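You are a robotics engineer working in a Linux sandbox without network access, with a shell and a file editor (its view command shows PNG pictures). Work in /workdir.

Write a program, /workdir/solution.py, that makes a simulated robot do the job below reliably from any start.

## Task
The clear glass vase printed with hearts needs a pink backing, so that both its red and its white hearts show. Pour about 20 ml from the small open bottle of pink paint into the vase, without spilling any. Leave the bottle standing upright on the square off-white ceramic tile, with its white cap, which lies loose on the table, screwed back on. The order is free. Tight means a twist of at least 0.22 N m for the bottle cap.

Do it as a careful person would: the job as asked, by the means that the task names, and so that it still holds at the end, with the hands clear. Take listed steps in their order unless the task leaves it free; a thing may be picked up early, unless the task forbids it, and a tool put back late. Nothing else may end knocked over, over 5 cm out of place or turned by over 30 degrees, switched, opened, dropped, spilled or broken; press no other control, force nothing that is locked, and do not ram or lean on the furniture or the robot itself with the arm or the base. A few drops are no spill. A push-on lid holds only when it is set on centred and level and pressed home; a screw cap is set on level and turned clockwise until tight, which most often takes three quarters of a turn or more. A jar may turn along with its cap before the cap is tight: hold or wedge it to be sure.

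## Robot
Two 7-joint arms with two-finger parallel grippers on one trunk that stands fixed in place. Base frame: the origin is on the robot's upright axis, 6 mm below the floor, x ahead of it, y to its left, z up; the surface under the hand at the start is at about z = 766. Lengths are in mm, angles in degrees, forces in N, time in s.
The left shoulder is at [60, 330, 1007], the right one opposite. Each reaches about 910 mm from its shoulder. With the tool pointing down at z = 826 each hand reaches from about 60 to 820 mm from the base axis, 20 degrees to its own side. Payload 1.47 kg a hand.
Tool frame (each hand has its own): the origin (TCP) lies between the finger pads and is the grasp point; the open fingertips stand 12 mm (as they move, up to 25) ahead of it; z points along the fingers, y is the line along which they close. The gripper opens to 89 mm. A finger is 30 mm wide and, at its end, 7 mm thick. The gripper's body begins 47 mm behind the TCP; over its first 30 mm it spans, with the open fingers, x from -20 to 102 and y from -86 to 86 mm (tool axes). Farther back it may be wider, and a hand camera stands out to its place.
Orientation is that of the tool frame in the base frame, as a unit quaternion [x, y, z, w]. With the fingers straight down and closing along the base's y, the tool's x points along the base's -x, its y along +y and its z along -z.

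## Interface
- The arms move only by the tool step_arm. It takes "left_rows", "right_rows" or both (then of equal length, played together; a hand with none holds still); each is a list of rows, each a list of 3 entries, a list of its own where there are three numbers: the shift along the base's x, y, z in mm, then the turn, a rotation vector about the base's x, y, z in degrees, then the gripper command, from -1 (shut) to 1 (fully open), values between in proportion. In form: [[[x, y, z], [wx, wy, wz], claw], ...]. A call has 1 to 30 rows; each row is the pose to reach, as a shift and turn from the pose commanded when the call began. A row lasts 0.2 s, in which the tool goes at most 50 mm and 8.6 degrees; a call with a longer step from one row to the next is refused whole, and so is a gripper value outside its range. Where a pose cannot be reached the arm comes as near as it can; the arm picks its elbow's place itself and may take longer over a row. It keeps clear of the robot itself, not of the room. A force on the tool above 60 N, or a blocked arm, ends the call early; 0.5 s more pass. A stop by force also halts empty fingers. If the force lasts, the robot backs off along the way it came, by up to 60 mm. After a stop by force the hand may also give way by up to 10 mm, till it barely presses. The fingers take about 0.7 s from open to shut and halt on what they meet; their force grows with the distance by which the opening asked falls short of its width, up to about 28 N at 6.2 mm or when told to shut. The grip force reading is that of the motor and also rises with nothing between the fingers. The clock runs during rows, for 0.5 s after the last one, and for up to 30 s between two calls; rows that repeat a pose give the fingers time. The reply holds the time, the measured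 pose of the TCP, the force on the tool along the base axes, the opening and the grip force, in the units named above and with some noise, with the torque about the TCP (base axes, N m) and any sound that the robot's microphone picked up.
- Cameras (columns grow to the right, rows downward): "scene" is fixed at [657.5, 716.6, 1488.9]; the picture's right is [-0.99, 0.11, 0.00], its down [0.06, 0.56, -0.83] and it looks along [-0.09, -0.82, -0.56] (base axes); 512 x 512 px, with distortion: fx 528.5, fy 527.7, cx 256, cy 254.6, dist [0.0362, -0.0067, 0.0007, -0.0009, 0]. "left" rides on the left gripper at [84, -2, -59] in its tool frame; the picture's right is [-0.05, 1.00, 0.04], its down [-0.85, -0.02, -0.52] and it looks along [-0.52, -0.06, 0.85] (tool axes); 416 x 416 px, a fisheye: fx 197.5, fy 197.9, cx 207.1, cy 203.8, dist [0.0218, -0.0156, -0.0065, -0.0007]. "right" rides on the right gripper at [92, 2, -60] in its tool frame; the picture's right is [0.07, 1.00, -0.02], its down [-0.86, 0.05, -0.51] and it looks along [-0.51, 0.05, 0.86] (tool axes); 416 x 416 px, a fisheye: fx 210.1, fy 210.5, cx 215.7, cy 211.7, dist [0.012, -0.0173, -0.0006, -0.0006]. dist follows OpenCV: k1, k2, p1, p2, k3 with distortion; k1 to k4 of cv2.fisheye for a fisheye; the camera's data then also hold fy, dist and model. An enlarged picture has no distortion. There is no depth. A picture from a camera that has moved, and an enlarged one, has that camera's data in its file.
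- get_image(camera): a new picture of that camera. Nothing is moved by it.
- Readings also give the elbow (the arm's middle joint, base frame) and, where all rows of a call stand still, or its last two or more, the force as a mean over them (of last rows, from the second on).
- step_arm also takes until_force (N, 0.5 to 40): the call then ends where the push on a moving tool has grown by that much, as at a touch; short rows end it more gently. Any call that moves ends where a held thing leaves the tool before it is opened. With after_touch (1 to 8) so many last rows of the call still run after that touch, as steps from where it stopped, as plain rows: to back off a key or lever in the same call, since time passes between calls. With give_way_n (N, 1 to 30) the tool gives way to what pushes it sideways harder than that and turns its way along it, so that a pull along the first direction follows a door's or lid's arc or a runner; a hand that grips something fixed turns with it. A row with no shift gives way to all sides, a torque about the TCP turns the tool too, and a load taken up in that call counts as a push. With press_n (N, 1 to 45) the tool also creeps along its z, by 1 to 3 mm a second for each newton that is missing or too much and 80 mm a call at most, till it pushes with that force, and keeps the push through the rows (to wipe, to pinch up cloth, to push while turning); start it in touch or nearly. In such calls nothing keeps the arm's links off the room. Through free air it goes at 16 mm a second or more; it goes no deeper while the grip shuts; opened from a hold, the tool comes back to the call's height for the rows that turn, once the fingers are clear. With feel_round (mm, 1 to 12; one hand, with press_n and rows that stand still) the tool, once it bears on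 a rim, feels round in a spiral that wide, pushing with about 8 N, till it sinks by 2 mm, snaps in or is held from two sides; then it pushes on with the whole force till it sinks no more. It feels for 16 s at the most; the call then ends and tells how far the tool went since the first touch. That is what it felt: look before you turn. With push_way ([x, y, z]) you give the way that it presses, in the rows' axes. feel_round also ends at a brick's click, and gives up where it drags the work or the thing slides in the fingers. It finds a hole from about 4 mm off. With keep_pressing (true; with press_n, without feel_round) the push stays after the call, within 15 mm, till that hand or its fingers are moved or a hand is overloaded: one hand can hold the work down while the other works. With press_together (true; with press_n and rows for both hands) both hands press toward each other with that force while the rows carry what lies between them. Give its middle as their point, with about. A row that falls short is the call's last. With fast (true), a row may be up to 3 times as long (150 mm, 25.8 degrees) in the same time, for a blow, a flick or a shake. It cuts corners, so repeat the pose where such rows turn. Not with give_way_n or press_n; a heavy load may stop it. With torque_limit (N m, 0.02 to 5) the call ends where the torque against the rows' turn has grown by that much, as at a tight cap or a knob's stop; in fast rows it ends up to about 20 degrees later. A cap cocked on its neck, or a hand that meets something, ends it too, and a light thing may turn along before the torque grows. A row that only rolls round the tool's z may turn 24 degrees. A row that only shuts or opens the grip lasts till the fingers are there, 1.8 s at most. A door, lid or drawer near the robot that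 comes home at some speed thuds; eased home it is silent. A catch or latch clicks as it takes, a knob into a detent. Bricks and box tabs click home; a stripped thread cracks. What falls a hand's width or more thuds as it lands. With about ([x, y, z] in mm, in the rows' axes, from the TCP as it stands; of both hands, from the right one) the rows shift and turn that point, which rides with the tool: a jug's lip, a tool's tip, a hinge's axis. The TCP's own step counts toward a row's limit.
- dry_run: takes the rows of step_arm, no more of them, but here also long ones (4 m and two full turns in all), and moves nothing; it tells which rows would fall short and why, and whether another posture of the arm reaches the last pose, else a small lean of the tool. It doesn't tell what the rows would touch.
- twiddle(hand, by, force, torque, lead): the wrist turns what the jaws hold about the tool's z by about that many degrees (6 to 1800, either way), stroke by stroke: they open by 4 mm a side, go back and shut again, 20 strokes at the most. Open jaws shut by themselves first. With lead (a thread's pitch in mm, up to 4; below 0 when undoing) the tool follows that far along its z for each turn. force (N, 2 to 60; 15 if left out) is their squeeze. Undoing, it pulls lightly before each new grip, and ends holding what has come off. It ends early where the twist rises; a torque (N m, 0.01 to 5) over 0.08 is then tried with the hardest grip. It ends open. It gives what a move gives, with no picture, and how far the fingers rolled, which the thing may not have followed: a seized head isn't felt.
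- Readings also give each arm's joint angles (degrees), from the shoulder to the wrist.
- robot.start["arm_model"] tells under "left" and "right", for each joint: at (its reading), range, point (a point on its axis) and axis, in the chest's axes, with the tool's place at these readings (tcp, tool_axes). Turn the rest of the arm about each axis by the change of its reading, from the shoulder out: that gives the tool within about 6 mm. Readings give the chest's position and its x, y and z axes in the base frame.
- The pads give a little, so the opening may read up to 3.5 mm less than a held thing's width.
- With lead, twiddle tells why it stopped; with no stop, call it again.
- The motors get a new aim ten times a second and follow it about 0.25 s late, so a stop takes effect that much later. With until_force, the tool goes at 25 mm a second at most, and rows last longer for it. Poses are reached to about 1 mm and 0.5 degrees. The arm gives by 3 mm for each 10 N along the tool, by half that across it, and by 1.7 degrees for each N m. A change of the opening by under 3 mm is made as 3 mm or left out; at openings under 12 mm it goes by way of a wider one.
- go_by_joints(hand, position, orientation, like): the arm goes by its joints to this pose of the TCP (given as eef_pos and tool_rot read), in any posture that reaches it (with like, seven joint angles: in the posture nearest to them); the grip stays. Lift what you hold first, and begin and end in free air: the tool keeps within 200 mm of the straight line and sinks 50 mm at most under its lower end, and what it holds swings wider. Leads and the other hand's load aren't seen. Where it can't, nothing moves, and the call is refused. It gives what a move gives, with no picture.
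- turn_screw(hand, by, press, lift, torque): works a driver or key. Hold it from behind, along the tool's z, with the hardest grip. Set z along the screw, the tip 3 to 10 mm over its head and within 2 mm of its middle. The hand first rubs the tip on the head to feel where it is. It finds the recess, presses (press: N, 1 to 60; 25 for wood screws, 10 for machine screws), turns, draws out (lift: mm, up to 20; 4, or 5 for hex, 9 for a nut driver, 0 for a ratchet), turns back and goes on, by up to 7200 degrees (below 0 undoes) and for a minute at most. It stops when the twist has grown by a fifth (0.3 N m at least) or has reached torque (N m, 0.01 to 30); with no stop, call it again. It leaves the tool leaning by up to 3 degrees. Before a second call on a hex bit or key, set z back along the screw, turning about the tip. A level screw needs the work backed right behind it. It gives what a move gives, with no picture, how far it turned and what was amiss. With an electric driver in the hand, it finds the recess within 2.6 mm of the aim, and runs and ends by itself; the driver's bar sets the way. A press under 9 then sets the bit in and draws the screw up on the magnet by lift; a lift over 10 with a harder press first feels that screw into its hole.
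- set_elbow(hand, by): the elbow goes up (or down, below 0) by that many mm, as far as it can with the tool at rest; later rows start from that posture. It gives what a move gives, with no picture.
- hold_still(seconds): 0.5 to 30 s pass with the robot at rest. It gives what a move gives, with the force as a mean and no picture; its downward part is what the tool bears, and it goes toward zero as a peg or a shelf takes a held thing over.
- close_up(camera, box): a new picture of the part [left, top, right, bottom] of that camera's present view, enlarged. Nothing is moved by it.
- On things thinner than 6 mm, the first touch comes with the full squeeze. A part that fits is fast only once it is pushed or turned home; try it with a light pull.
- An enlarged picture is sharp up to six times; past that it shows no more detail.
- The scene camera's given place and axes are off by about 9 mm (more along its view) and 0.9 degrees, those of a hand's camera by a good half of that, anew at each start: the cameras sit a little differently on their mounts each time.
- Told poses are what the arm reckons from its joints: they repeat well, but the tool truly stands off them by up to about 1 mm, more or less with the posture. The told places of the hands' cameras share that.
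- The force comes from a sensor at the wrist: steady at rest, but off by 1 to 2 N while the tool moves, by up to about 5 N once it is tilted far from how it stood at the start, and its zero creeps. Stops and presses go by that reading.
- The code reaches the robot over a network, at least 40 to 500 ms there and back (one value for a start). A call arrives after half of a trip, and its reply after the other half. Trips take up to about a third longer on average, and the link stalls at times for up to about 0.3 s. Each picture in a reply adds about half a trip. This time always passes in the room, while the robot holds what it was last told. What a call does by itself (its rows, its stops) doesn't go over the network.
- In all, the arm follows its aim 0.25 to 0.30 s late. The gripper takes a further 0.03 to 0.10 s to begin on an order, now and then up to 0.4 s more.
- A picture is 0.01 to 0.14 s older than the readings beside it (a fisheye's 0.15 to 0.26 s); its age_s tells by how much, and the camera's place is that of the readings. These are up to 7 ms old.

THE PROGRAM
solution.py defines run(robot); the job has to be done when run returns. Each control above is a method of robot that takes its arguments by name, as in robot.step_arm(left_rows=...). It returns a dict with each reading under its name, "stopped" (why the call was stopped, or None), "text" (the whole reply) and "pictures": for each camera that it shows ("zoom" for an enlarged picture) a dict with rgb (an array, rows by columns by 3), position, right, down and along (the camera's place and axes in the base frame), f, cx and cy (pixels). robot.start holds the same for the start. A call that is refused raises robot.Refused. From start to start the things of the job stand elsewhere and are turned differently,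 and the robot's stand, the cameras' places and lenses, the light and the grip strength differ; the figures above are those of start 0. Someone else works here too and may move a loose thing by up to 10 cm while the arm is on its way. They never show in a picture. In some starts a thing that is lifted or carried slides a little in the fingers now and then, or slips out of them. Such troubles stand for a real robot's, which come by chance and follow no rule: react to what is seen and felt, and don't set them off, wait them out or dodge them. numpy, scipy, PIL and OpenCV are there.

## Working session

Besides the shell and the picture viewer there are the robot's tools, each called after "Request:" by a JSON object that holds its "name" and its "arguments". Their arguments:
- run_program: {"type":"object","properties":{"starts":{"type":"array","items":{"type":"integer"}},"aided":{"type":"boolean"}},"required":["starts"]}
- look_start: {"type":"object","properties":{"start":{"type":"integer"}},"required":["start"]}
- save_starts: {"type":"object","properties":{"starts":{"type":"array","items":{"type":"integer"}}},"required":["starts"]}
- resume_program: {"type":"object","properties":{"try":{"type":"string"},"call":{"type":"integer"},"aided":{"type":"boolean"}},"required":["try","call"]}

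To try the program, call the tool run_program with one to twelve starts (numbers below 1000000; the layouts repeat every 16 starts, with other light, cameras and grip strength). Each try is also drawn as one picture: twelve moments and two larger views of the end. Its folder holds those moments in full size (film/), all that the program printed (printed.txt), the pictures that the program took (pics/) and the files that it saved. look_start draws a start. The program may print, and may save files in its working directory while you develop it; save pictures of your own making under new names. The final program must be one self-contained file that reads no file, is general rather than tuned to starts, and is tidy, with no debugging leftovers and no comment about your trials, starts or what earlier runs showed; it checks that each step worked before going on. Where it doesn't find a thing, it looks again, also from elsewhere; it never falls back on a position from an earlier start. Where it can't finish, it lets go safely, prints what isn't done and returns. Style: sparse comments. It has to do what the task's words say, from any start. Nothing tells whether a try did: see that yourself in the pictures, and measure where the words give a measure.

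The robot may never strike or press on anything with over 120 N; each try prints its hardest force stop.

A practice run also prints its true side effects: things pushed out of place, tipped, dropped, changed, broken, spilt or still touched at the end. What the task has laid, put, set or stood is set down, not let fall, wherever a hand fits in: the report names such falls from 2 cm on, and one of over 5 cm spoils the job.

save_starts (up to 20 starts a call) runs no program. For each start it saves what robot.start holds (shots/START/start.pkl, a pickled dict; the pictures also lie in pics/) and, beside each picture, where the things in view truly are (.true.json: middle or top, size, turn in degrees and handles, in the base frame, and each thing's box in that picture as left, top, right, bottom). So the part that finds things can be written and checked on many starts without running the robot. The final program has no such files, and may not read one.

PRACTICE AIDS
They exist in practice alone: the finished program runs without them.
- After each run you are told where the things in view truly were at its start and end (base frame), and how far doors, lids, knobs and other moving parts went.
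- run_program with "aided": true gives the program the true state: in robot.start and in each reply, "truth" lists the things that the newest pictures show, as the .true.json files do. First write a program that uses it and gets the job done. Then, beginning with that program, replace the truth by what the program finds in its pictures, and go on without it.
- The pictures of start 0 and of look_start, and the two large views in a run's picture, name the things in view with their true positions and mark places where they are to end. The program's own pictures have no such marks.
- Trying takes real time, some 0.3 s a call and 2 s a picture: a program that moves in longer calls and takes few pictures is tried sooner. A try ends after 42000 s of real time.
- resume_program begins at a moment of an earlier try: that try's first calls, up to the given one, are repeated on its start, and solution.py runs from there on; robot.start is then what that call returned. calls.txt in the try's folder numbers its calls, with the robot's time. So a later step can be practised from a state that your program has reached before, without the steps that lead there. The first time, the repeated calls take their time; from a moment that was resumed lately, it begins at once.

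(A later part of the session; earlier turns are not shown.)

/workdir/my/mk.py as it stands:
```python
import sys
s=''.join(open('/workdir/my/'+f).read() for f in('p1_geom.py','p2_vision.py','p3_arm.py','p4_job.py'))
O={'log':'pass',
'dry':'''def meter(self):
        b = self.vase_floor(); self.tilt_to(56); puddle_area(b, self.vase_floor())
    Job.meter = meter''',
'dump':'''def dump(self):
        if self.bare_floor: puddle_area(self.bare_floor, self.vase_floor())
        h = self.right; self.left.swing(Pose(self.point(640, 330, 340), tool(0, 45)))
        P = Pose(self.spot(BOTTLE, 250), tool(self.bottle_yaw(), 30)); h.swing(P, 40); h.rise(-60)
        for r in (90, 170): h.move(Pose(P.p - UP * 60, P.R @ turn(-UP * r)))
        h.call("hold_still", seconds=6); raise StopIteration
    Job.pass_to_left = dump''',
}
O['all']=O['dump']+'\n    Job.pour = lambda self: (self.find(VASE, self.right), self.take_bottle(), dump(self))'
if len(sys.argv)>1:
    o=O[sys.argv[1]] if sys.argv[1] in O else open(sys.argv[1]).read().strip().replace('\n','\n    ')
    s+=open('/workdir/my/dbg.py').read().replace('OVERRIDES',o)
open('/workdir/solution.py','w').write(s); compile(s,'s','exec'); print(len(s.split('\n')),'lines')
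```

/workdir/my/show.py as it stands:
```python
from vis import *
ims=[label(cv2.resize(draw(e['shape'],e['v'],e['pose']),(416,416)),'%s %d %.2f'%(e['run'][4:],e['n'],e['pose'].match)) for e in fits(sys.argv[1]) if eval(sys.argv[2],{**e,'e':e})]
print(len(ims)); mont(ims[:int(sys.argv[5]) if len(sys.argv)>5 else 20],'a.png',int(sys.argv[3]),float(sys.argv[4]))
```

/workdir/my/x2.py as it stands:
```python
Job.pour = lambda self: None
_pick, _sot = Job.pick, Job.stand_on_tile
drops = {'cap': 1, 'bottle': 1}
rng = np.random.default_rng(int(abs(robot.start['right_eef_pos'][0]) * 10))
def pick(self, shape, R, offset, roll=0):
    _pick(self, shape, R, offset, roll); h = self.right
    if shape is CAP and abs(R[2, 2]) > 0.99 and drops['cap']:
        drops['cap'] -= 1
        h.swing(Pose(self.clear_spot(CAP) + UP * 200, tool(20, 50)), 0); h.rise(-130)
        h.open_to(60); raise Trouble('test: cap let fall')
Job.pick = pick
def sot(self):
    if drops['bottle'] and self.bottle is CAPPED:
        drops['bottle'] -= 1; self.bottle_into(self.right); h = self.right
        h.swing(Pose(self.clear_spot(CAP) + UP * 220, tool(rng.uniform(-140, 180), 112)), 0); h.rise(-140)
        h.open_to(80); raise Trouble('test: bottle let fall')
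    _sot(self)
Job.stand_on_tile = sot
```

Request:
{"name": "run_program", "arguments": {"starts": [4,5,6,7,9,11], "aided": true}}

```text
start 4: the program ran to its end; ended at 634 s after 351 calls; force stops 0; side effects: none; picture: runs/026_start4/film.png
truly, at the start (base frame, mm): paint bottle middle [794.0, -160.0, 795.0], turned -93.0 degrees; heart print vase middle [903.0, -166.0, 826.0], turned 160.0 degrees; ceramic tile middle [549.0, 164.0, 757.0], turned 7.0 degrees; bottle cap middle [487.0, -102.0, 766.0], turned -56.0 degrees; string art plaque middle [663.0, -343.0, 915.0], turned 177.0 degrees
truly, at the end (base frame, mm): paint bottle middle [556.0, 170.0, 801.0], turned -26.0 degrees; heart print vase middle [903.0, -166.0, 826.0], turned 160.0 degrees; ceramic tile middle [549.0, 165.0, 757.0], turned 7.0 degrees; bottle cap middle [556.0, 170.0, 843.0], turned -97.0 degrees; white paper sheet middle [665.0, 468.0, 754.0], its own corners [[516.0, 563.0, 754.0], [536.0, 348.0, 754.0], [814.0, 373.0, 754.0], [794.0, 588.0, 754.0]], 100% lying open; teaspoon middle [643.0, 326.0, 761.0], turned 1.0 degrees; gem bowl middle [753.0, 217.0, 793.0], turned -58.0 degrees; sponge middle [593.0, 641.0, 770.0]; white paper strip middle [366.0, 572.0, 754.0], its own corners [[307.0, 711.0, 754.0], [299.0, 436.0, 754.0], [424.0, 432.0, 754.0], [432.0, 707.0, 754.0]], 100% lying open; flat back gem middle [777.0, 640.0, 760.0], turned 140.0 degrees; flat back gem middle [797.0, 622.0, 760.0], turned -45.0 degrees; flat back gem middle [783.0, 665.0, 760.0], turned 103.0 degrees; gem tray middle [803.0, 649.0, 760.0], turned -88.0 degrees; flat back gem middle [804.0, 655.0, 760.0], turned 177.0 degrees; flat back gem middle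 [825.0, 632.0, 760.0], turned -8.0 degrees; paint dish middle [889.0, 392.0, 767.0], turned -32.0 degrees
truly, parts that move: butterfly box flap turns from 0 (shut) to 95 (open) degrees: -0 at the start, -0 to -0 on the way, -0 at the end; butterfly box lid turns from 0 (shut) to 115 (open) degrees: -0 at the start, -0 to -0 on the way, -0 at the end; bead case lid turns from 0 (shut) to 130 (open) degrees: -0 at the start, -0 to -0 on the way, -0 at the end; rose print box flap turns from 0 (shut) to 95 (open) degrees: 0 at the start, 0 to 0 on the way, 0 at the end; rose print box lid turns from 0 (shut) to 115 (open) degrees: -0 at the start, -0 to -0 on the way, -0 at the end
Trouble: test: cap let fall.
The cap has fallen over.
The cap has fallen over.
193 325.7 FEEL [-2.8, 0.6, -7.8]
194 372.7 twiddle {'fingers rolled': 457.0} [575.5, -58.3, 1047.2]
198 375.7 SLID left capped bottle [-0.4  0.  -6.5] 1.9
Trouble: test: bottle let fall.
The capped bottle has fallen over.
Done.
real 896 clock 632.5 calls 351

start 5: the program ran to its end; ended at 691 s after 422 calls; force stops 0; side effects: none; picture: runs/026_start5/film.png
truly, at the start (base frame, mm): paint bottle middle [611.0, -249.0, 801.0], turned 19.0 degrees; heart print vase middle [897.0, -347.0, 833.0], turned -12.0 degrees; ceramic tile middle [659.0, -114.0, 763.0], turned 3.0 degrees; bottle cap middle [475.0, -257.0, 772.0], turned -74.0 degrees
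truly, at the end (base frame, mm): paint bottle middle [665.0, -121.0, 807.0], turned 10.0 degrees; heart print vase middle [897.0, -347.0, 833.0], turned -12.0 degrees; ceramic tile middle [659.0, -114.0, 763.0], turned 3.0 degrees; bottle cap middle [665.0, -121.0, 849.0], turned 155.0 degrees; teaspoon middle [703.0, 113.0, 767.0], turned 13.0 degrees; gem bowl middle [823.0, 33.0, 799.0], turned -142.0 degrees; white paper sheet middle [734.0, 275.0, 760.0], its own corners [[602.0, 392.0, 760.0], [588.0, 176.0, 760.0], [866.0, 158.0, 760.0], [881.0, 373.0, 760.0]], 100% lying open; white paper strip middle [455.0, 424.0, 760.0], its own corners [[420.0, 571.0, 760.0], [368.0, 301.0, 760.0], [491.0, 277.0, 760.0], [542.0, 547.0, 760.0]], 100% lying open; paint brush middle [673.0, -424.0, 764.0], turned -2.0 degrees; butterfly box flap middle [635.0, -466.0, 816.0], turned to -0.0 degrees (shut 0.0, open 95.0); string art plaque middle [605.0, -506.0, 923.0], turned 166.0 degrees; LED tea light middle [971.0, 18.0, 777.0], turned -110.0 degrees; sponge middle [691.0, 456.0, 776.0]; butterfly box lid middle [626.0, -539.0, 846.0], turned to -0.0 degrees (shut 0.0, open 115.0); LED tea light middle [990.0, 77.0, 777.0], turned -117.0 degrees; jar lid middle [1049.0, 30.0, 826.0], turned -144.0 degrees
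truly, parts that move: butterfly box flap turns from 0 (shut) to 95 (open) degrees: -0 at the start, -0 to -0 on the way, -0 at the end; butterfly box lid turns from 0 (shut) to 115 (open) degrees: -0 at the start, -0 to -0 on the way, -0 at the end; bead case lid turns from 0 (shut) to 130 (open) degrees: -0 at the start, -0 to -0 on the way, -0 at the end; rose print box flap turns from 0 (shut) to 95 (open) degrees: 0 at the start, 0 to 0 on the way, 0 at the end
Trouble: test: cap let fall.
The cap has fallen over.
Trouble: the lying cap is not where it was.
The cap has fallen over.
The cap has fallen over.
The cap has fallen over.
270 454.3 twiddle {'fingers rolled': 449.0} [574.8, -60.2, 1058.1]
Trouble: test: bottle let fall.
The capped bottle has fallen over.
354 593.2 REFUSED go_by_joints right [445.4  55.3 959.2]
355 596.8 REFUSED go_by_joints right [445.4  55.3 959.2]
Done.
real 962 clock 690.5 calls 420

start 6: the program ran to its end; ended at 599 s after 395 calls; force stops 0; side effects: paint pink tipped; picture: runs/026_start6/film.png
truly, at the start (base frame, mm): paint bottle middle [665.0, -43.0, 809.0], turned -142.0 degrees; heart print vase middle [812.0, 54.0, 840.0], turned -101.0 degrees; ceramic tile middle [536.0, -11.0, 770.0], turned 176.0 degrees; bottle cap middle [500.0, -146.0, 779.0], turned -109.0 degrees; string art plaque middle [655.0, -358.0, 930.0], turned 158.0 degrees
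truly, at the end (base frame, mm): paint bottle middle [578.0, -75.0, 789.0], turned 173.0 degrees; heart print vase middle [812.0, 54.0, 840.0], turned -101.0 degrees; ceramic tile middle [581.0, -21.0, 770.0], turned 176.0 degrees; bottle cap middle [583.0, -34.0, 789.0], turned 173.0 degrees; string art plaque middle [655.0, -358.0, 930.0], turned 158.0 degrees; butterfly box flap middle [691.0, -323.0, 823.0], turned to -0.0 degrees (shut 0.0, open 95.0); teaspoon middle [644.0, 288.0, 774.0], turned 0.0 degrees; paint brush middle [715.0, -289.0, 771.0], turned -6.0 degrees; white paper sheet middle [665.0, 423.0, 768.0], its own corners [[516.0, 517.0, 768.0], [537.0, 302.0, 768.0], [815.0, 329.0, 768.0], [794.0, 544.0, 768.0]], 100% lying open; gem bowl middle [798.0, 221.0, 807.0], turned -71.0 degrees; butterfly box lid middle [672.0, -395.0, 853.0], turned to -0.0 degrees (shut 0.0, open 115.0); butterfly box middle [672.0, -393.0, 809.0], turned 165.0 degrees; paint dish middle [898.0, 334.0, 781.0], turned -94.0 degrees; sponge middle [611.0, 616.0, 784.0]; LED tea light middle [920.0, 230.0, 785.0], turned -112.0 degrees; LED tea light middle [900.0, 157.0, 785.0], turned -86.0 degrees
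truly, parts that move: butterfly box flap turns from 0 (shut) to 95 (open) degrees: -0 at the start, -0 to -0 on the way, -0 at the end; butterfly box lid turns from 0 (shut) to 115 (open) degrees: -0 at the start, -0 to -0 on the way, -0 at the end; bead case lid turns from 0 (shut) to 130 (open) degrees: -0 at the start, -0 to -0 on the way, -0 at the end; rose print box flap turns from 0 (shut) to 95 (open) degrees: 0 at the start, 0 to 0 on the way, 0 at the end
Trouble: test: cap let fall.
126 217.4 twiddle {'fingers rolled': 455.0} [574.5, -59.0, 1062.8]
Trouble: test: bottle let fall.
Trouble: the capped bottle is not where it was.
The capped bottle has fallen over.
Trouble: the capped bottle slipped out of the right hand.
The capped bottle has fallen over.
Trouble: the capped bottle slipped out of the right hand.
The capped bottle has fallen over.
310 469.9 SLID right capped bottle [ 8.3  0.  -3.9] 1.1
Trouble: the lying capped bottle slid in the fingers.
The capped bottle has fallen over.
349 526.2 SLID right capped bottle [ 7.   0.  -3.5] 1.1
Trouble: the lying capped bottle slid in the fingers.
The capped bottle has fallen over.
388 582.1 SLID right capped bottle [ 7.8  0.  -3.4] 1.0
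Trouble: the lying capped bottle slid in the fingers.
Not done: the bottle does not stand on the tile.
real 811 clock 598.9 calls 395

start 7: the program ran to its end; ended at 373 s after 284 calls; force stops 0; side effects: paint pink is still touched; picture: runs/026_start7/film.png
truly, at the start (base frame, mm): paint bottle middle [575.0, -222.0, 796.0], turned 20.0 degrees; heart print vase middle [681.0, -49.0, 827.0], turned 14.0 degrees; ceramic tile middle [512.0, 51.0, 758.0], turned 9.0 degrees; string art plaque middle [605.0, -394.0, 912.0], turned -177.0 degrees
truly, at the end (base frame, mm): paint bottle middle [585.0, -137.0, 996.0], turned 62.0 degrees; heart print vase middle [681.0, -49.0, 827.0], turned 14.0 degrees; ceramic tile middle [512.0, 51.0, 758.0], turned 9.0 degrees; bottle cap middle [585.0, -137.0, 1038.0], turned 158.0 degrees; string art plaque middle [605.0, -394.0, 912.0], turned -177.0 degrees; butterfly box flap middle [622.0, -346.0, 811.0], turned to -0.0 degrees (shut 0.0, open 95.0); paint brush middle [680.0, -294.0, 759.0], turned 12.0 degrees; butterfly box lid middle [635.0, -419.0, 840.0], turned to -0.0 degrees (shut 0.0, open 115.0); teaspoon middle [615.0, 268.0, 762.0], turned -7.0 degrees; white paper sheet middle [641.0, 406.0, 755.0], its own corners [[493.0, 502.0, 755.0], [511.0, 287.0, 755.0], [789.0, 310.0, 755.0], [771.0, 526.0, 755.0]], 100% lying open; gem bowl middle [741.0, 171.0, 794.0], turned -122.0 degrees; butterfly box middle [634.0, -418.0, 797.0], turned -170.0 degrees; paint dish middle [861.0, 322.0, 768.0], turned -102.0 degrees; round bead case middle [808.0, -447.0, 896.0], turned -88.0 degrees; bead case lid middle [808.0, -472.0, 916.0], turned to -0.0 degrees (shut 0.0,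 open 130.0); large wooden heart middle [859.0, 457.0, 758.0], turned -102.0 degrees
truly, parts that move: butterfly box flap turns from 0 (shut) to 95 (open) degrees: -0 at the start, -0 to -0 on the way, -0 at the end; butterfly box lid turns from 0 (shut) to 115 (open) degrees: -0 at the start, -0 to -0 on the way, -0 at the end; bead case lid turns from 0 (shut) to 130 (open) degrees: -0 at the start, -0 to -0 on the way, -0 at the end; rose print box flap turns from 0 (shut) to 95 (open) degrees: 0 at the start, 0 to 0 on the way, 0 at the end
EFUSED go_by_joints right [ 503.5   40.7 1009.1]
202 329.1 REFUSED go_by_joints right [ 503.5   40.7 1009.1]
203 330.2 REFUSED go_by_joints right [ 503.5   40.7 1009.1]
Trouble: a move of the right arm was refused: it found no way there; nothing moved.
207 332.9 REFUSED go_by_joints right [ 503.6   40.7 1009.1]
208 334.4 REFUSED go_by_joints right [ 503.6   40.7 1009.1]
209 335.4 REFUSED go_by_joints right [ 503.6   40.7 1009.1]
Trouble: a move of the right arm was refused: it found no way there; nothing moved.
212 339.1 REFUSED go_by_joints right [ 572.9 -137.7 1009.1]
213 341.2 REFUSED go_by_joints right [ 572.9 -137.7 1009.1]
214 342.7 REFUSED go_by_joints right [ 572.9 -137.7 1009.1]
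Trouble: a move of the right arm was refused: it found no way there; nothing moved.
217 345.4 REFUSED go_by_joints right [ 572.9 -137.7 1009.1]
218 346.5 REFUSED go_by_joints right [ 572.9 -137.7 1009.1]
219 347.6 REFUSED go_by_joints right [ 572.9 -137.7 1009.1]
Trouble: a move of the right arm was refused: it found no way there; nothing moved.
222 350.3 REFUSED go_by_joints right [ 572.9 -137.7 1009.1]
223 351.4 REFUSED go_by_joints right [ 572.9 -137.7 1009.1]
224 352.5 REFUSED go_by_joints right [ 572.9 -137.7 1009.1]
Trouble: a move of the right arm was refused: it found no way there; nothing moved.
227 355.3 REFUSED go_by_joints right [ 572.9 -137.7 1009.1]
228 356.4 REFUSED go_by_joints right [ 572.9 -137.7 1009.1]
229 357.4 REFUSED go_by_joints right [ 572.9 -137.7 1009.1]
Trouble: a move of the right arm was refused: it found no way there; nothing moved.
232 360.2 REFUSED go_by_joints right [ 572.9 -137.7 1009.1]
233 361.3 REFUSED go_by_joints right [ 572.9 -137.7 1009.1]
234 362.3 REFUSED go_by_joints right [ 572.9 -137.7 1009.1]
Trouble: a move of the right arm was refused: it found no way there; nothing moved.
237 365.1 REFUSED go_by_joints right [ 572.9 -137.7 1009.1]
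238 366.2 REFUSED go_by_joints right [ 572.9 -137.7 1009.1]
239 367.2 REFUSED go_by_joints right [ 572.9 -137.7 1009.1]
Trouble: a move of the right arm was refused: it found no way there; nothing moved.
242 370.0 REFUSED go_by_joints right [ 572.9 -137.7 1009.1]
243 371.1 REFUSED go_by_joints right [ 572.9 -137.7 1009.1]
244 372.1 REFUSED go_by_joints right [ 572.9 -137.7 1009.1]
Trouble: a move of the right arm was refused: it found no way there; nothing moved.
Not done: the bottle does not stand on the tile; a hand still holds its load, for want of a safe place.
real 497 clock 373.0 calls 245

start 9: the program ran to its end; ended at 706 s after 425 calls; force stops 0; side effects: none; picture: runs/026_start9/film.png
truly, at the start (base frame, mm): paint bottle middle [715.0, 37.0, 811.0], turned -62.0 degrees; heart print vase middle [902.0, -82.0, 842.0], turned 86.0 degrees; ceramic tile middle [523.0, 122.0, 773.0], turned -80.0 degrees; bottle cap middle [502.0, -98.0, 782.0], turned -44.0 degrees; string art plaque middle [679.0, -291.0, 923.0], turned 180.0 degrees
truly, at the end (base frame, mm): paint bottle middle [526.0, 119.0, 817.0], turned -34.0 degrees; heart print vase middle [902.0, -82.0, 842.0], turned 86.0 degrees; ceramic tile middle [523.0, 122.0, 773.0], turned -80.0 degrees; bottle cap middle [526.0, 119.0, 859.0], turned -141.0 degrees; white paper sheet middle [621.0, 499.0, 770.0], its own corners [[465.0, 582.0, 770.0], [502.0, 369.0, 770.0], [777.0, 416.0, 770.0], [740.0, 629.0, 770.0]], 100% lying open; teaspoon middle [578.0, 353.0, 777.0], turned 3.0 degrees; sponge middle [536.0, 665.0, 786.0]; white paper strip middle [315.0, 578.0, 770.0], its own corners [[245.0, 712.0, 770.0], [259.0, 438.0, 770.0], [384.0, 444.0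, 770.0], [370.0, 719.0, 770.0]], 100% lying open; flat back gem middle [719.0, 679.0, 777.0], turned 145.0 degrees; flat back gem middle [740.0, 663.0, 777.0], turned -40.0 degrees; gem bowl middle [781.0, 265.0, 809.0], turned -77.0 degrees; flat back gem middle [723.0, 705.0, 777.0], turned 108.0 degrees; gem tray middle [744.0, 690.0, 776.0], turned -83.0 degrees; flat back gem middle [745.0, 696.0, 777.0], turned -178.0 degrees; flat back gem middle [767.0, 676.0, 777.0], turned -3.0 degrees; flat back gem middle [747.0, 717.0, 777.0], turned 71.0 degrees
truly, parts that move: butterfly box flap turns from 0 (shut) to 95 (open) degrees: -0 at the start, -0 to -0 on the way, -0 at the end; butterfly box lid turns from 0 (shut) to 115 (open) degrees: -0 at the start, -0 to -0 on the way, -0 at the end; bead case lid turns from 0 (shut) to 130 (open) degrees: -0 at the start, -0 to -0 on the way, -0 at the end; rose print box flap turns from 0 (shut) to 95 (open) degrees: 0 at the start, 0 to 0 on the way, 0 at the end
Trouble: test: cap let fall.
The cap has fallen over.
The cap has fallen over.
198 301.3 FEEL [-2.0, 1.6, -6.9]
199 350.0 twiddle {'fingers rolled': 452.0} [572.5, -59.6, 1065.1]
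Trouble: test: bottle let fall.
The capped bottle has fallen over.
Trouble: the right arm stopped short: stopped in row 6 (right hand): the force on the tool changed by as much as was asked; the commanded pose now lies on the row's line, as far along as the tool got.
The capped bottle has fallen over.
The capped bottle has fallen over.
Done.
real 983 clock 704.9 calls 425

start 11: the program ran to its end; ended at 588 s after 419 calls; force stops 0; side effects: paint pink is still touched; picture: runs/026_start11/film.png
truly, at the start (base frame, mm): paint bottle middle [678.0, -253.0, 807.0], turned 60.0 degrees; heart print vase middle [728.0, 27.0, 838.0], turned 60.0 degrees; ceramic tile middle [695.0, -119.0, 768.0], turned -87.0 degrees
truly, at the end (base frame, mm): paint bottle middle [513.0, -72.0, 1007.0], turned 60.0 degrees; heart print vase middle [728.0, 27.0, 838.0], turned 60.0 degrees; ceramic tile middle [695.0, -119.0, 768.0], turned -87.0 degrees; bottle cap middle [513.0, -72.0, 1049.0], turned -145.0 degrees; teaspoon middle [654.0, 238.0, 772.0], turned 24.0 degrees; white paper sheet middle [681.0, 401.0, 765.0], its own corners [[535.0, 501.0, 765.0], [547.0, 285.0, 765.0], [826.0, 300.0, 765.0], [814.0, 516.0, 765.0]], 100% lying open; string art plaque middle [632.0, -403.0, 921.0], turned -179.0 degrees; butterfly box flap middle [651.0, -356.0, 821.0], turned to -0.0 degrees (shut 0.0, open 95.0); gem bowl middle [774.0, 159.0, 804.0], turned -122.0 degrees; paint brush middle [707.0, -304.0, 769.0], turned 9.0 degrees; sponge middle [615.0, 575.0, 781.0]; paint dish middle [887.0, 316.0, 778.0], turned -63.0 degrees; butterfly box lid middle [661.0, -429.0, 851.0], turned to -0.0 degrees (shut 0.0, open 115.0); LED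 tea light middle [895.0, 204.0, 783.0], turned -83.0 degrees; flat back gem middle [799.0, 568.0, 772.0], turned 138.0 degrees
truly, parts that move: butterfly box flap turns from 0 (shut) to 95 (open) degrees: -0 at the start, -0 to -0 on the way, -0 at the end; butterfly box lid turns from 0 (shut) to 115 (open) degrees: -0 at the start, -0 to -0 on the way, -0 at the end; bead case lid turns from 0 (shut) to 130 (open) degrees: -0 at the start, -0 to -0 on the way, -0 at the end; rose print box flap turns from 0 (shut) to 95 (open) degrees: 0 at the start, 0 to 0 on the way, 0 at the end; rose print box lid turns from 0 (shut) to 115 (open) degrees: -0 at the start, -0 to -0 on the way, -0 at the end
EFUSED go_by_joints right [ 684.4 -125.3 1020.3]
335 542.8 REFUSED go_by_joints right [ 684.4 -125.3 1020.3]
336 543.9 REFUSED go_by_joints right [ 684.4 -125.3 1020.3]
Trouble: a move of the right arm was refused: it found no way there; nothing moved.
340 546.8 REFUSED go_by_joints right [ 684.4 -125.2 1020.3]
341 548.3 REFUSED go_by_joints right [ 684.4 -125.2 1020.3]
342 549.4 REFUSED go_by_joints right [ 684.4 -125.2 1020.3]
Trouble: a move of the right arm was refused: it found no way there; nothing moved.
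345 553.4 REFUSED go_by_joints right [ 502.1  -75.1 1020.3]
346 555.5 REFUSED go_by_joints right [ 502.1  -75.1 1020.3]
347 557.0 REFUSED go_by_joints right [ 502.1  -75.1 1020.3]
Trouble: a move of the right arm was refused: it found no way there; nothing moved.
350 559.8 REFUSED go_by_joints right [ 502.1  -75.1 1020.3]
351 560.9 REFUSED go_by_joints right [ 502.1  -75.1 1020.3]
352 562.0 REFUSED go_by_joints right [ 502.1  -75.1 1020.3]
Trouble: a move of the right arm was refused: it found no way there; nothing moved.
355 564.8 REFUSED go_by_joints right [ 502.1  -75.1 1020.3]
356 565.9 REFUSED go_by_joints right [ 502.1  -75.1 1020.3]
357 567.0 REFUSED go_by_joints right [ 502.1  -75.1 1020.3]
Trouble: a move of the right arm was refused: it found no way there; nothing moved.
360 569.8 REFUSED go_by_joints right [ 502.1  -75.1 1020.3]
361 570.9 REFUSED go_by_joints right [ 502.1  -75.1 1020.3]
362 572.0 REFUSED go_by_joints right [ 502.1  -75.1 1020.3]
Trouble: a move of the right arm was refused: it found no way there; nothing moved.
365 574.8 REFUSED go_by_joints right [ 502.1  -75.1 1020.3]
366 575.9 REFUSED go_by_joints right [ 502.1  -75.1 1020.3]
367 577.0 REFUSED go_by_joints right [ 502.1  -75.1 1020.3]
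Trouble: a move of the right arm was refused: it found no way there; nothing moved.
370 579.8 REFUSED go_by_joints right [ 502.1  -75.1 1020.3]
371 580.9 REFUSED go_by_joints right [ 502.1  -75.1 1020.3]
372 582.0 REFUSED go_by_joints right [ 502.1  -75.1 1020.3]
Trouble: a move of the right arm was refused: it found no way there; nothing moved.
375 584.9 REFUSED go_by_joints right [ 502.1  -75.1 1020.3]
376 586.0 REFUSED go_by_joints right [ 502.1  -75.1 1020.3]
377 587.1 REFUSED go_by_joints right [ 502.1  -75.1 1020.3]
Trouble: a move of the right arm was refused: it found no way there; nothing moved.
Not done: the bottle does not stand on the tile; a hand still holds its load, for want of a safe place.
real 844 clock 588.0 calls 378
```

```bash
cd /workdir/runs && for r in 026_start7 026_start11; do grep -v 'REFUSED\|was refused' $r/printed.txt | cut -c1-150| head -20; n=$(grep -n 'REFUSED' $r/log.txt | tail -39 | head -1 | cut -d: -f1); sed -n "$((n-12)),$((n+8))p" $r/log.txt | cut -c1-140; done; grep -v 'level\|table' 026_start6/log.txt | awk '$1>=296 && $1<316' | cut -c1-150; cd ../my; python show.py 026_start6 '(300<n<312 or 200<n<275 and "confirm" and pose.match>.8 and "grow" not in args[1])' 6 0.5 12
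```

```text
Trouble: test: cap let fall.
123 175.2 FEEL [-1.4, 1.8, -7.4]
124 219.9 twiddle {'fingers rolled': 445.0} [574.5, -56.4, 1052.5]
Trouble: test: bottle let fall.
The capped bottle has fallen over.
Not done: the bottle does not stand on the tile; a hand still holds its load, for want of a safe place.
real 497 clock 373.0 calls 245
154 261.9 fit capped bottle <genexpr> measure [ 586.8 -128.   755.2] tilt 0.0 size 1.035 match 0.59 err [ 1.8 15.  27.1] 91
156 261.9 fit lying capped bottle <genexpr> measure [ 588.7 -138.1  755.2] tilt 0.0 size 1.005 match 0.95 err
159 271.7 fit capped bottle find_upright measure [ 588.7 -132.5  755.2] tilt 0.0 size 1.031 match 0.65 err [ 3.7 10.5 27. ] 91
161 271.7 fit lying capped bottle <genexpr> measure [ 588.9 -137.7  755.2] tilt 0.0 size 1.007 match 0.96 err
162 271.7 fit lying capped bottle find_upright measure [ 595.4 -129.1  755.2] tilt 0.0 size 0.992 match 0.25 err
162 271.7 > tip_up
162 271.7 > pick
166 279.0 fit lying capped bottle confirm measure [ 584.9 -133.9  755.2] tilt 0.0 size 0.993 match 0.94 err
169 285.6 fit lying capped bottle confirm measure [ 584.9 -135.1  755.2] tilt 0.0 size 0.995 match 0.97 err
172 290.9 fit lying capped bottle confirm measure [ 584.8 -136.   755.2] tilt 0.0 size 0.994 match 1.00 err
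175 296.2 fit capped bottle g see_load [ 588.5 -183.9  830.9] tilt 89.6 size 1.000 match 0.98 err [-0.2  0.4  1.2] 91
177 299.4 fit capped bottle g see_load [ 588.8 -183.5  970.7] tilt 89.4 size 1.000 match 0.95 err [0.2 0.8 0.2] 91
177 299.4 REFUSED go_by_joints right [ 558.  -108.1  955.2]
178 302.6 REFUSED go_by_joints right [ 558.  -108.1  955.2]
179 304.6 REFUSED go_by_joints right [ 558.  -108.1  955.2]
179 304.6 > back_off
180 305.7 > stand_on_tile
180 305.7 > find
183 308.5 fit tile looks measure [510.8  48.7 755.2] tilt 0.0 size 1.011 match 1.00 err [-1.2 -2.3  0.2] 0
183 308.5 REFUSED go_by_joints right [ 501.6   41.  1009.1]
184 310.8 REFUSED go_by_joints right [ 501.6   41.  1009.1]
Trouble: test: cap let fall.
The cap has fallen over.
Trouble: the cap slipped out of the right hand.
The cap has fallen over.
The cap has fallen over.
224 329.5 FEEL [-0.7, -2.1, -7.6]
225 373.7 twiddle {'fingers rolled': 451.0} [575.9, -60.7, 1058.0]
Trouble: test: bottle let fall.
The capped bottle has fallen over.
Not done: the bottle does not stand on the tile; a hand still holds its load, for want of a safe place.
real 844 clock 588.0 calls 378
291 481.0 fit capped bottle find_upright measure [513.9 -72.2 765.7] tilt 0.0 size 1.061 match 0.64 err [-6.1 -7.2 28.7] 91
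293 481.0 fit lying capped bottle <genexpr> measure [516.1 -70.  765.7] tilt 0.0 size 1.002 match 0.97 err
294 481.0 fit lying capped bottle find_upright measure [516.9 -72.5 765.7] tilt 0.0 size 0.990 match 0.34 err
294 481.0 > tip_up
294 481.0 > pick
298 490.0 fit lying capped bottle confirm measure [515.9 -68.7 765.7] tilt 0.0 size 1.000 match 0.97 err
301 496.6 fit lying capped bottle confirm measure [515.6 -69.6 765.7] tilt 0.0 size 0.994 match 0.94 err
304 502.0 fit lying capped bottle confirm measure [514.6 -71.2 765.7] tilt 0.0 size 0.978 match 0.97 err
307 507.4 fit capped bottle g see_load [548.6 -33.7 842.4] tilt 90.9 size 1.000 match 0.96 err [ 0.6  0.6 -0.2] 91
308 507.4 fit capped bottle g see_load [548.8 -33.6 842.4] tilt 90.9 size 1.000 match 0.96 err [-0.2  0.7 -0.3] 91
308 507.4 SLID right capped bottle [-2.7  0.   3.3] 0.9
310 511.8 fit capped bottle g see_load [547.7 -33.9 980.1] tilt 89.5 size 1.000 match 0.89 err [-0.3 -0.5 -0.5] 91
310 511.8 REFUSED go_by_joints right [483.7  12.9 965.7]
311 516.1 REFUSED go_by_joints right [483.7  12.9 965.7]
312 518.6 REFUSED go_by_joints right [483.7  12.9 965.7]
312 518.6 > back_off
313 519.8 > stand_on_tile
313 519.8 > find
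316 522.8 fit tile looks measure [ 696.6 -121.3  765.7] tilt 0.0 size 1.022 match 0.94 err [ 1.6 -2.3  0.8] 0
316 522.8 REFUSED go_by_joints right [ 684.2 -125.4 1020.3]
317 525.5 REFUSED go_by_joints right [ 684.2 -125.4 1020.3]
296 445.1 fit lying capped bottle find_upright measure [575.6 -64.2 767.6] tilt 0.0 size 0.972 match 0.24 err
296 445.1 > tip_up
296 445.1 > pick
300 452.1 fit lying capped bottle confirm measure [576.6 -66.2 767.6] tilt 0.0 size 1.020 match 0.95 err
303 458.6 fit lying capped bottle confirm measure [575.6 -68.6 767.6] tilt 0.0 size 1.041 match 0.95 err
306 464.1 fit lying capped bottle confirm measure [574.7 -73.9 767.6] tilt 0.0 size 1.080 match 0.94 err
309 469.9 fit capped bottle g see_load [ 570.5 -113.4  843.9] tilt 90.0 size 1.000 match 0.91 err [ 0.4 -2.2 -0.1] 90
310 469.9 fit capped bottle g see_load [ 571.  -112.2  842.8] tilt 88.7 size 1.000 match 0.96 err [ 0.8 -0.9 -0.3] 90
310 469.9 SLID right capped bottle [ 8.3  0.  -3.9] 1.1
312 478.9 STOP step_arm stopped in row 3 (right hand): the force on the tool changed by as much as was asked; the  [577.1, -63.4, 802.0] 32.7 88.5
315 484.9 > back_off
8
```

View /workdir/my/a.png

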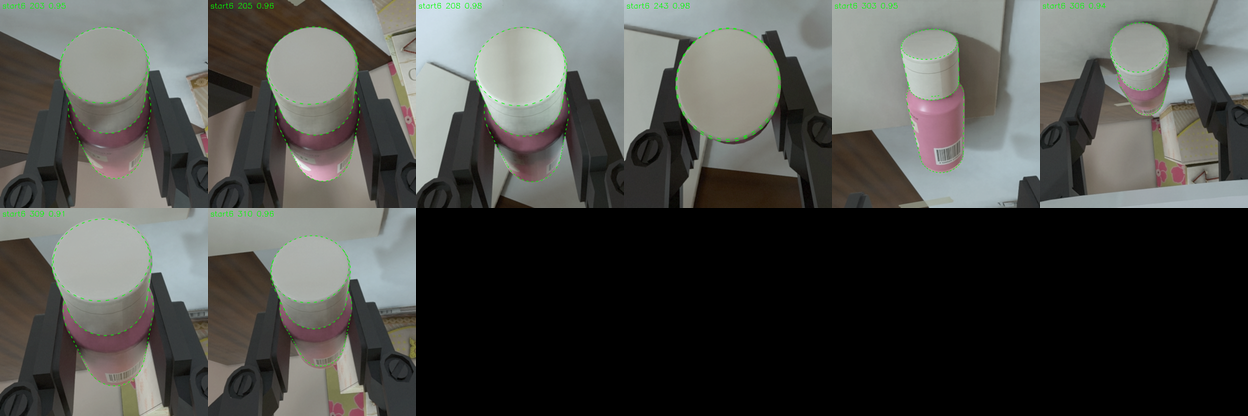

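```bash
cd /workdir/my && wc -l p*.py dbg.py mk.py x2.py && cat p3_arm.py
```

```text
   92 p1_geom.py
  296 p2_vision.py
  162 p3_arm.py
  543 p4_job.py
   21 pud.py
    8 pudshow.py
   62 dbg.py
   19 mk.py
   18 x2.py
 1221 total


# ---------------------------------------------------------------- arms

class Chain:
    """Kinematics of one arm."""

    def __init__(self, model, chest):
        self.at = np.array(model["at"])
        self.range = np.array(model["range"]).T
        self.points = np.array(model["point"]) + chest
        self.axes = unit(model["axis"])
        self.tcp = np.array(model["tcp"]) + chest
        self.tool = np.array(model["tool_axes"]).T
        self.shoulder = self.points[0]

    def forward(self, joints):
        """The tool's place and axes, and the elbow's place."""
        R, shift, places = LEVEL, np.zeros(3), []
        for point, Q in zip(self.points, turn(self.axes * (joints - self.at)[:, None])):
            places.append(R @ point + shift)
            shift, R = shift + R @ (point - Q @ point), R @ Q
        return R @ self.tcp + shift, R @ self.tool, places[3]

    def posture(self, pose, roll=0, seed=None):
        """Joints for a pose, the forearm rolled by about roll; with no seed, the elbow is up and tucked in."""
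        def error(joints):
            p, R, elbow = self.forward(joints)
            out = 0 if seed else max(abs(elbow[1]) - abs(self.shoulder[1]) - 10, 0)
            return np.r_[p - pose.p, 5 * turn_of(R @ pose.R.T), 0.03 * (joints[4] - roll), 0.01 * joints[2], 0.1 * out]

        start = seed or [self.axes[0, 2] * self.radial(pose.p), 25, 0, 110, roll, 10, 0]
        return least_squares(error, start, bounds=tuple(self.range), max_nfev=60).x

    def radial(self, p):
        return bearing(p - self.shoulder)


class Hand:
    def __init__(self, robot, name, readings):
        self.robot, self.name, self.readings = robot, name, readings
        self.chain = Chain(robot.start["arm_model"][name], np.array(readings["chest position"]))
        self.eye = Eye(robot, name, lambda: self.pose)
        self.claw = 1.0
        self.load = self.grip = None

    def read(self, key):
        return np.array(self.readings[f"{self.name}_{key}"], float)

    @property
    def pose(self):
        return Pose(self.read("eef_pos"), Rotation.from_quat(self.read("tool_rot")).as_matrix())

    @property
    def gap(self):
        return float(self.read("finger_gap"))

    @property
    def held(self):
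        return self.pose @ self.grip

    @property
    def grip_height(self):
        return self.grip.inverse.p[2]

    def call(self, control, **arguments):
        """Returns why the call was stopped, or ''."""
        try:
            reply = getattr(self.robot, control)(**arguments)
        except self.robot.Refused as refusal:
            raise NoWay(f"a move of the {self.name} arm was refused: {refusal}")
        self.readings.update(reply)
        if self.load and self.gap < 8:
            name, self.load = self.load.name, None
            raise Trouble(f"the {name} slipped out of the {self.name} hand")
        return reply["stopped"] or ""

    def follow(self, poses, **options):
        """Go through the poses, one a row."""
        start = self.pose
        for i in range(0, len(poses), 28):
            part = poses[i:i + 28]
            rows = [[(to.p - start.p).tolist(), turn_of(to.R @ start.R.T).tolist(), self.claw] for to in part]
            stopped = self.call("step_arm", **{self.name + "_rows": rows}, **options)
            if stopped:
                return stopped
            start = part[-1]
        return ""

    def line(self, goal, step):
        start = self.pose
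        twist = turn_of(goal.R @ start.R.T)
        n = int(max(norm(goal.p - start.p) / step, norm(twist) / 6)) + 1
        return [Pose(start.p + (goal.p - start.p) * t, turn(twist * t) @ start.R) for t in np.arange(1, n + 1) / n]

    def arrive(self, goal, stopped):
        if stopped or norm(self.pose.p - goal.p) > 8:
            raise Trouble(f"the {self.name} arm stopped short: {stopped or 'out of reach'}")

    def move(self, goal, step=20, **options):
        self.arrive(goal, self.follow(self.line(goal, step) + [goal], **options))

    def rise(self, height, step=20):
        self.move(Pose(UP * height) @ self.pose, step)

    def touch_down(self, depth):
        return bool(self.follow(self.line(Pose(-UP * depth) @ self.pose, 2), until_force=4))

    def swing(self, goal, roll=0, seed=None):
        """Go through free air by the joints, into a known posture; if refused, half of the way straight."""
        joints, quaternion = self.chain.posture(goal, roll, seed), Rotation.from_matrix(goal.R).as_quat()
        way = dict(hand=self.name, position=goal.p.tolist(), orientation=quaternion.tolist(), like=joints.tolist())
        for last in (norm(self.chain.forward(joints)[0] - goal.p) > 10, False, True):
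            try:
                self.arrive(goal, self.call("go_by_joints", **way))
                break
            except NoWay:
                if last:
                    raise
            line = self.line(goal, 20)
            self.move(line[len(line) // 2])
        self.call("hold_still", seconds=0.5)

    def open_to(self, gap):
        self.claw, self.load = float(np.clip(gap / 44.4 - 1, -1, 1)), None
        self.arrive(self.pose, self.follow([self.pose] * 2))

    def shut_on(self, shape, pose):
        grip = self.pose.inverse @ pose
        self.open_to(0)
        if not 2 * shape.r[-2] * pose.size - 4 < self.gap < 2 * shape.radius * pose.size + 3:
            self.open_to(60)
            raise Trouble(f"the fingers missed the {shape.name}")
        self.load, self.grip = shape, between_pads(grip)

    def see_load(self, least=2.0):
        """See how the load sits in the fingers by now. Returns how far it has slid."""
        shape, before = self.load, self.held
        for sag, doubt, attempts in ((0, 6, 1), (14, 22, 6)):
            guess = Pose(-UP * sag * before.axis[2] ** 2) @ before
            guess = self.pose @ between_pads(self.pose.inverse @ guess)
            view = self.eye.look_at([guess.at(10), before.at(shape.height - 10)], shape.radius + 6 + doubt / 2)
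            pose = fit(shape, [view or self.eye.look()], guess, [doubt, 3, 1.3 * doubt], [3, doubt], attempts=attempts)
            grip = between_pads(self.pose.inverse @ pose)
            slid = max(norm(grip.at(h) - self.grip.at(h)) for h in (shape.height / 2, shape.height))
            if pose.match > 0.83 and slid < 4:
                break
        if pose.match < 0.6:
            raise Trouble(f"the {shape.name} is not seen in the {self.name} hand")
        if slid > least:
            self.grip = grip
        return slid

    def holding(self, foot, R):
        """The pose, with axes near R, that holds the load upright with its foot there."""
        R = swivel(R @ self.grip.axis) @ R
        return Pose(foot - R @ self.grip.p, R)


def between_pads(grip):
    """Shut pads centre a round thing and line it up."""
    return replace(grip, p=grip.p * [1, 0, 1], R=turn([0, bearing(grip.axis[[2, 0]]), 0]))
```

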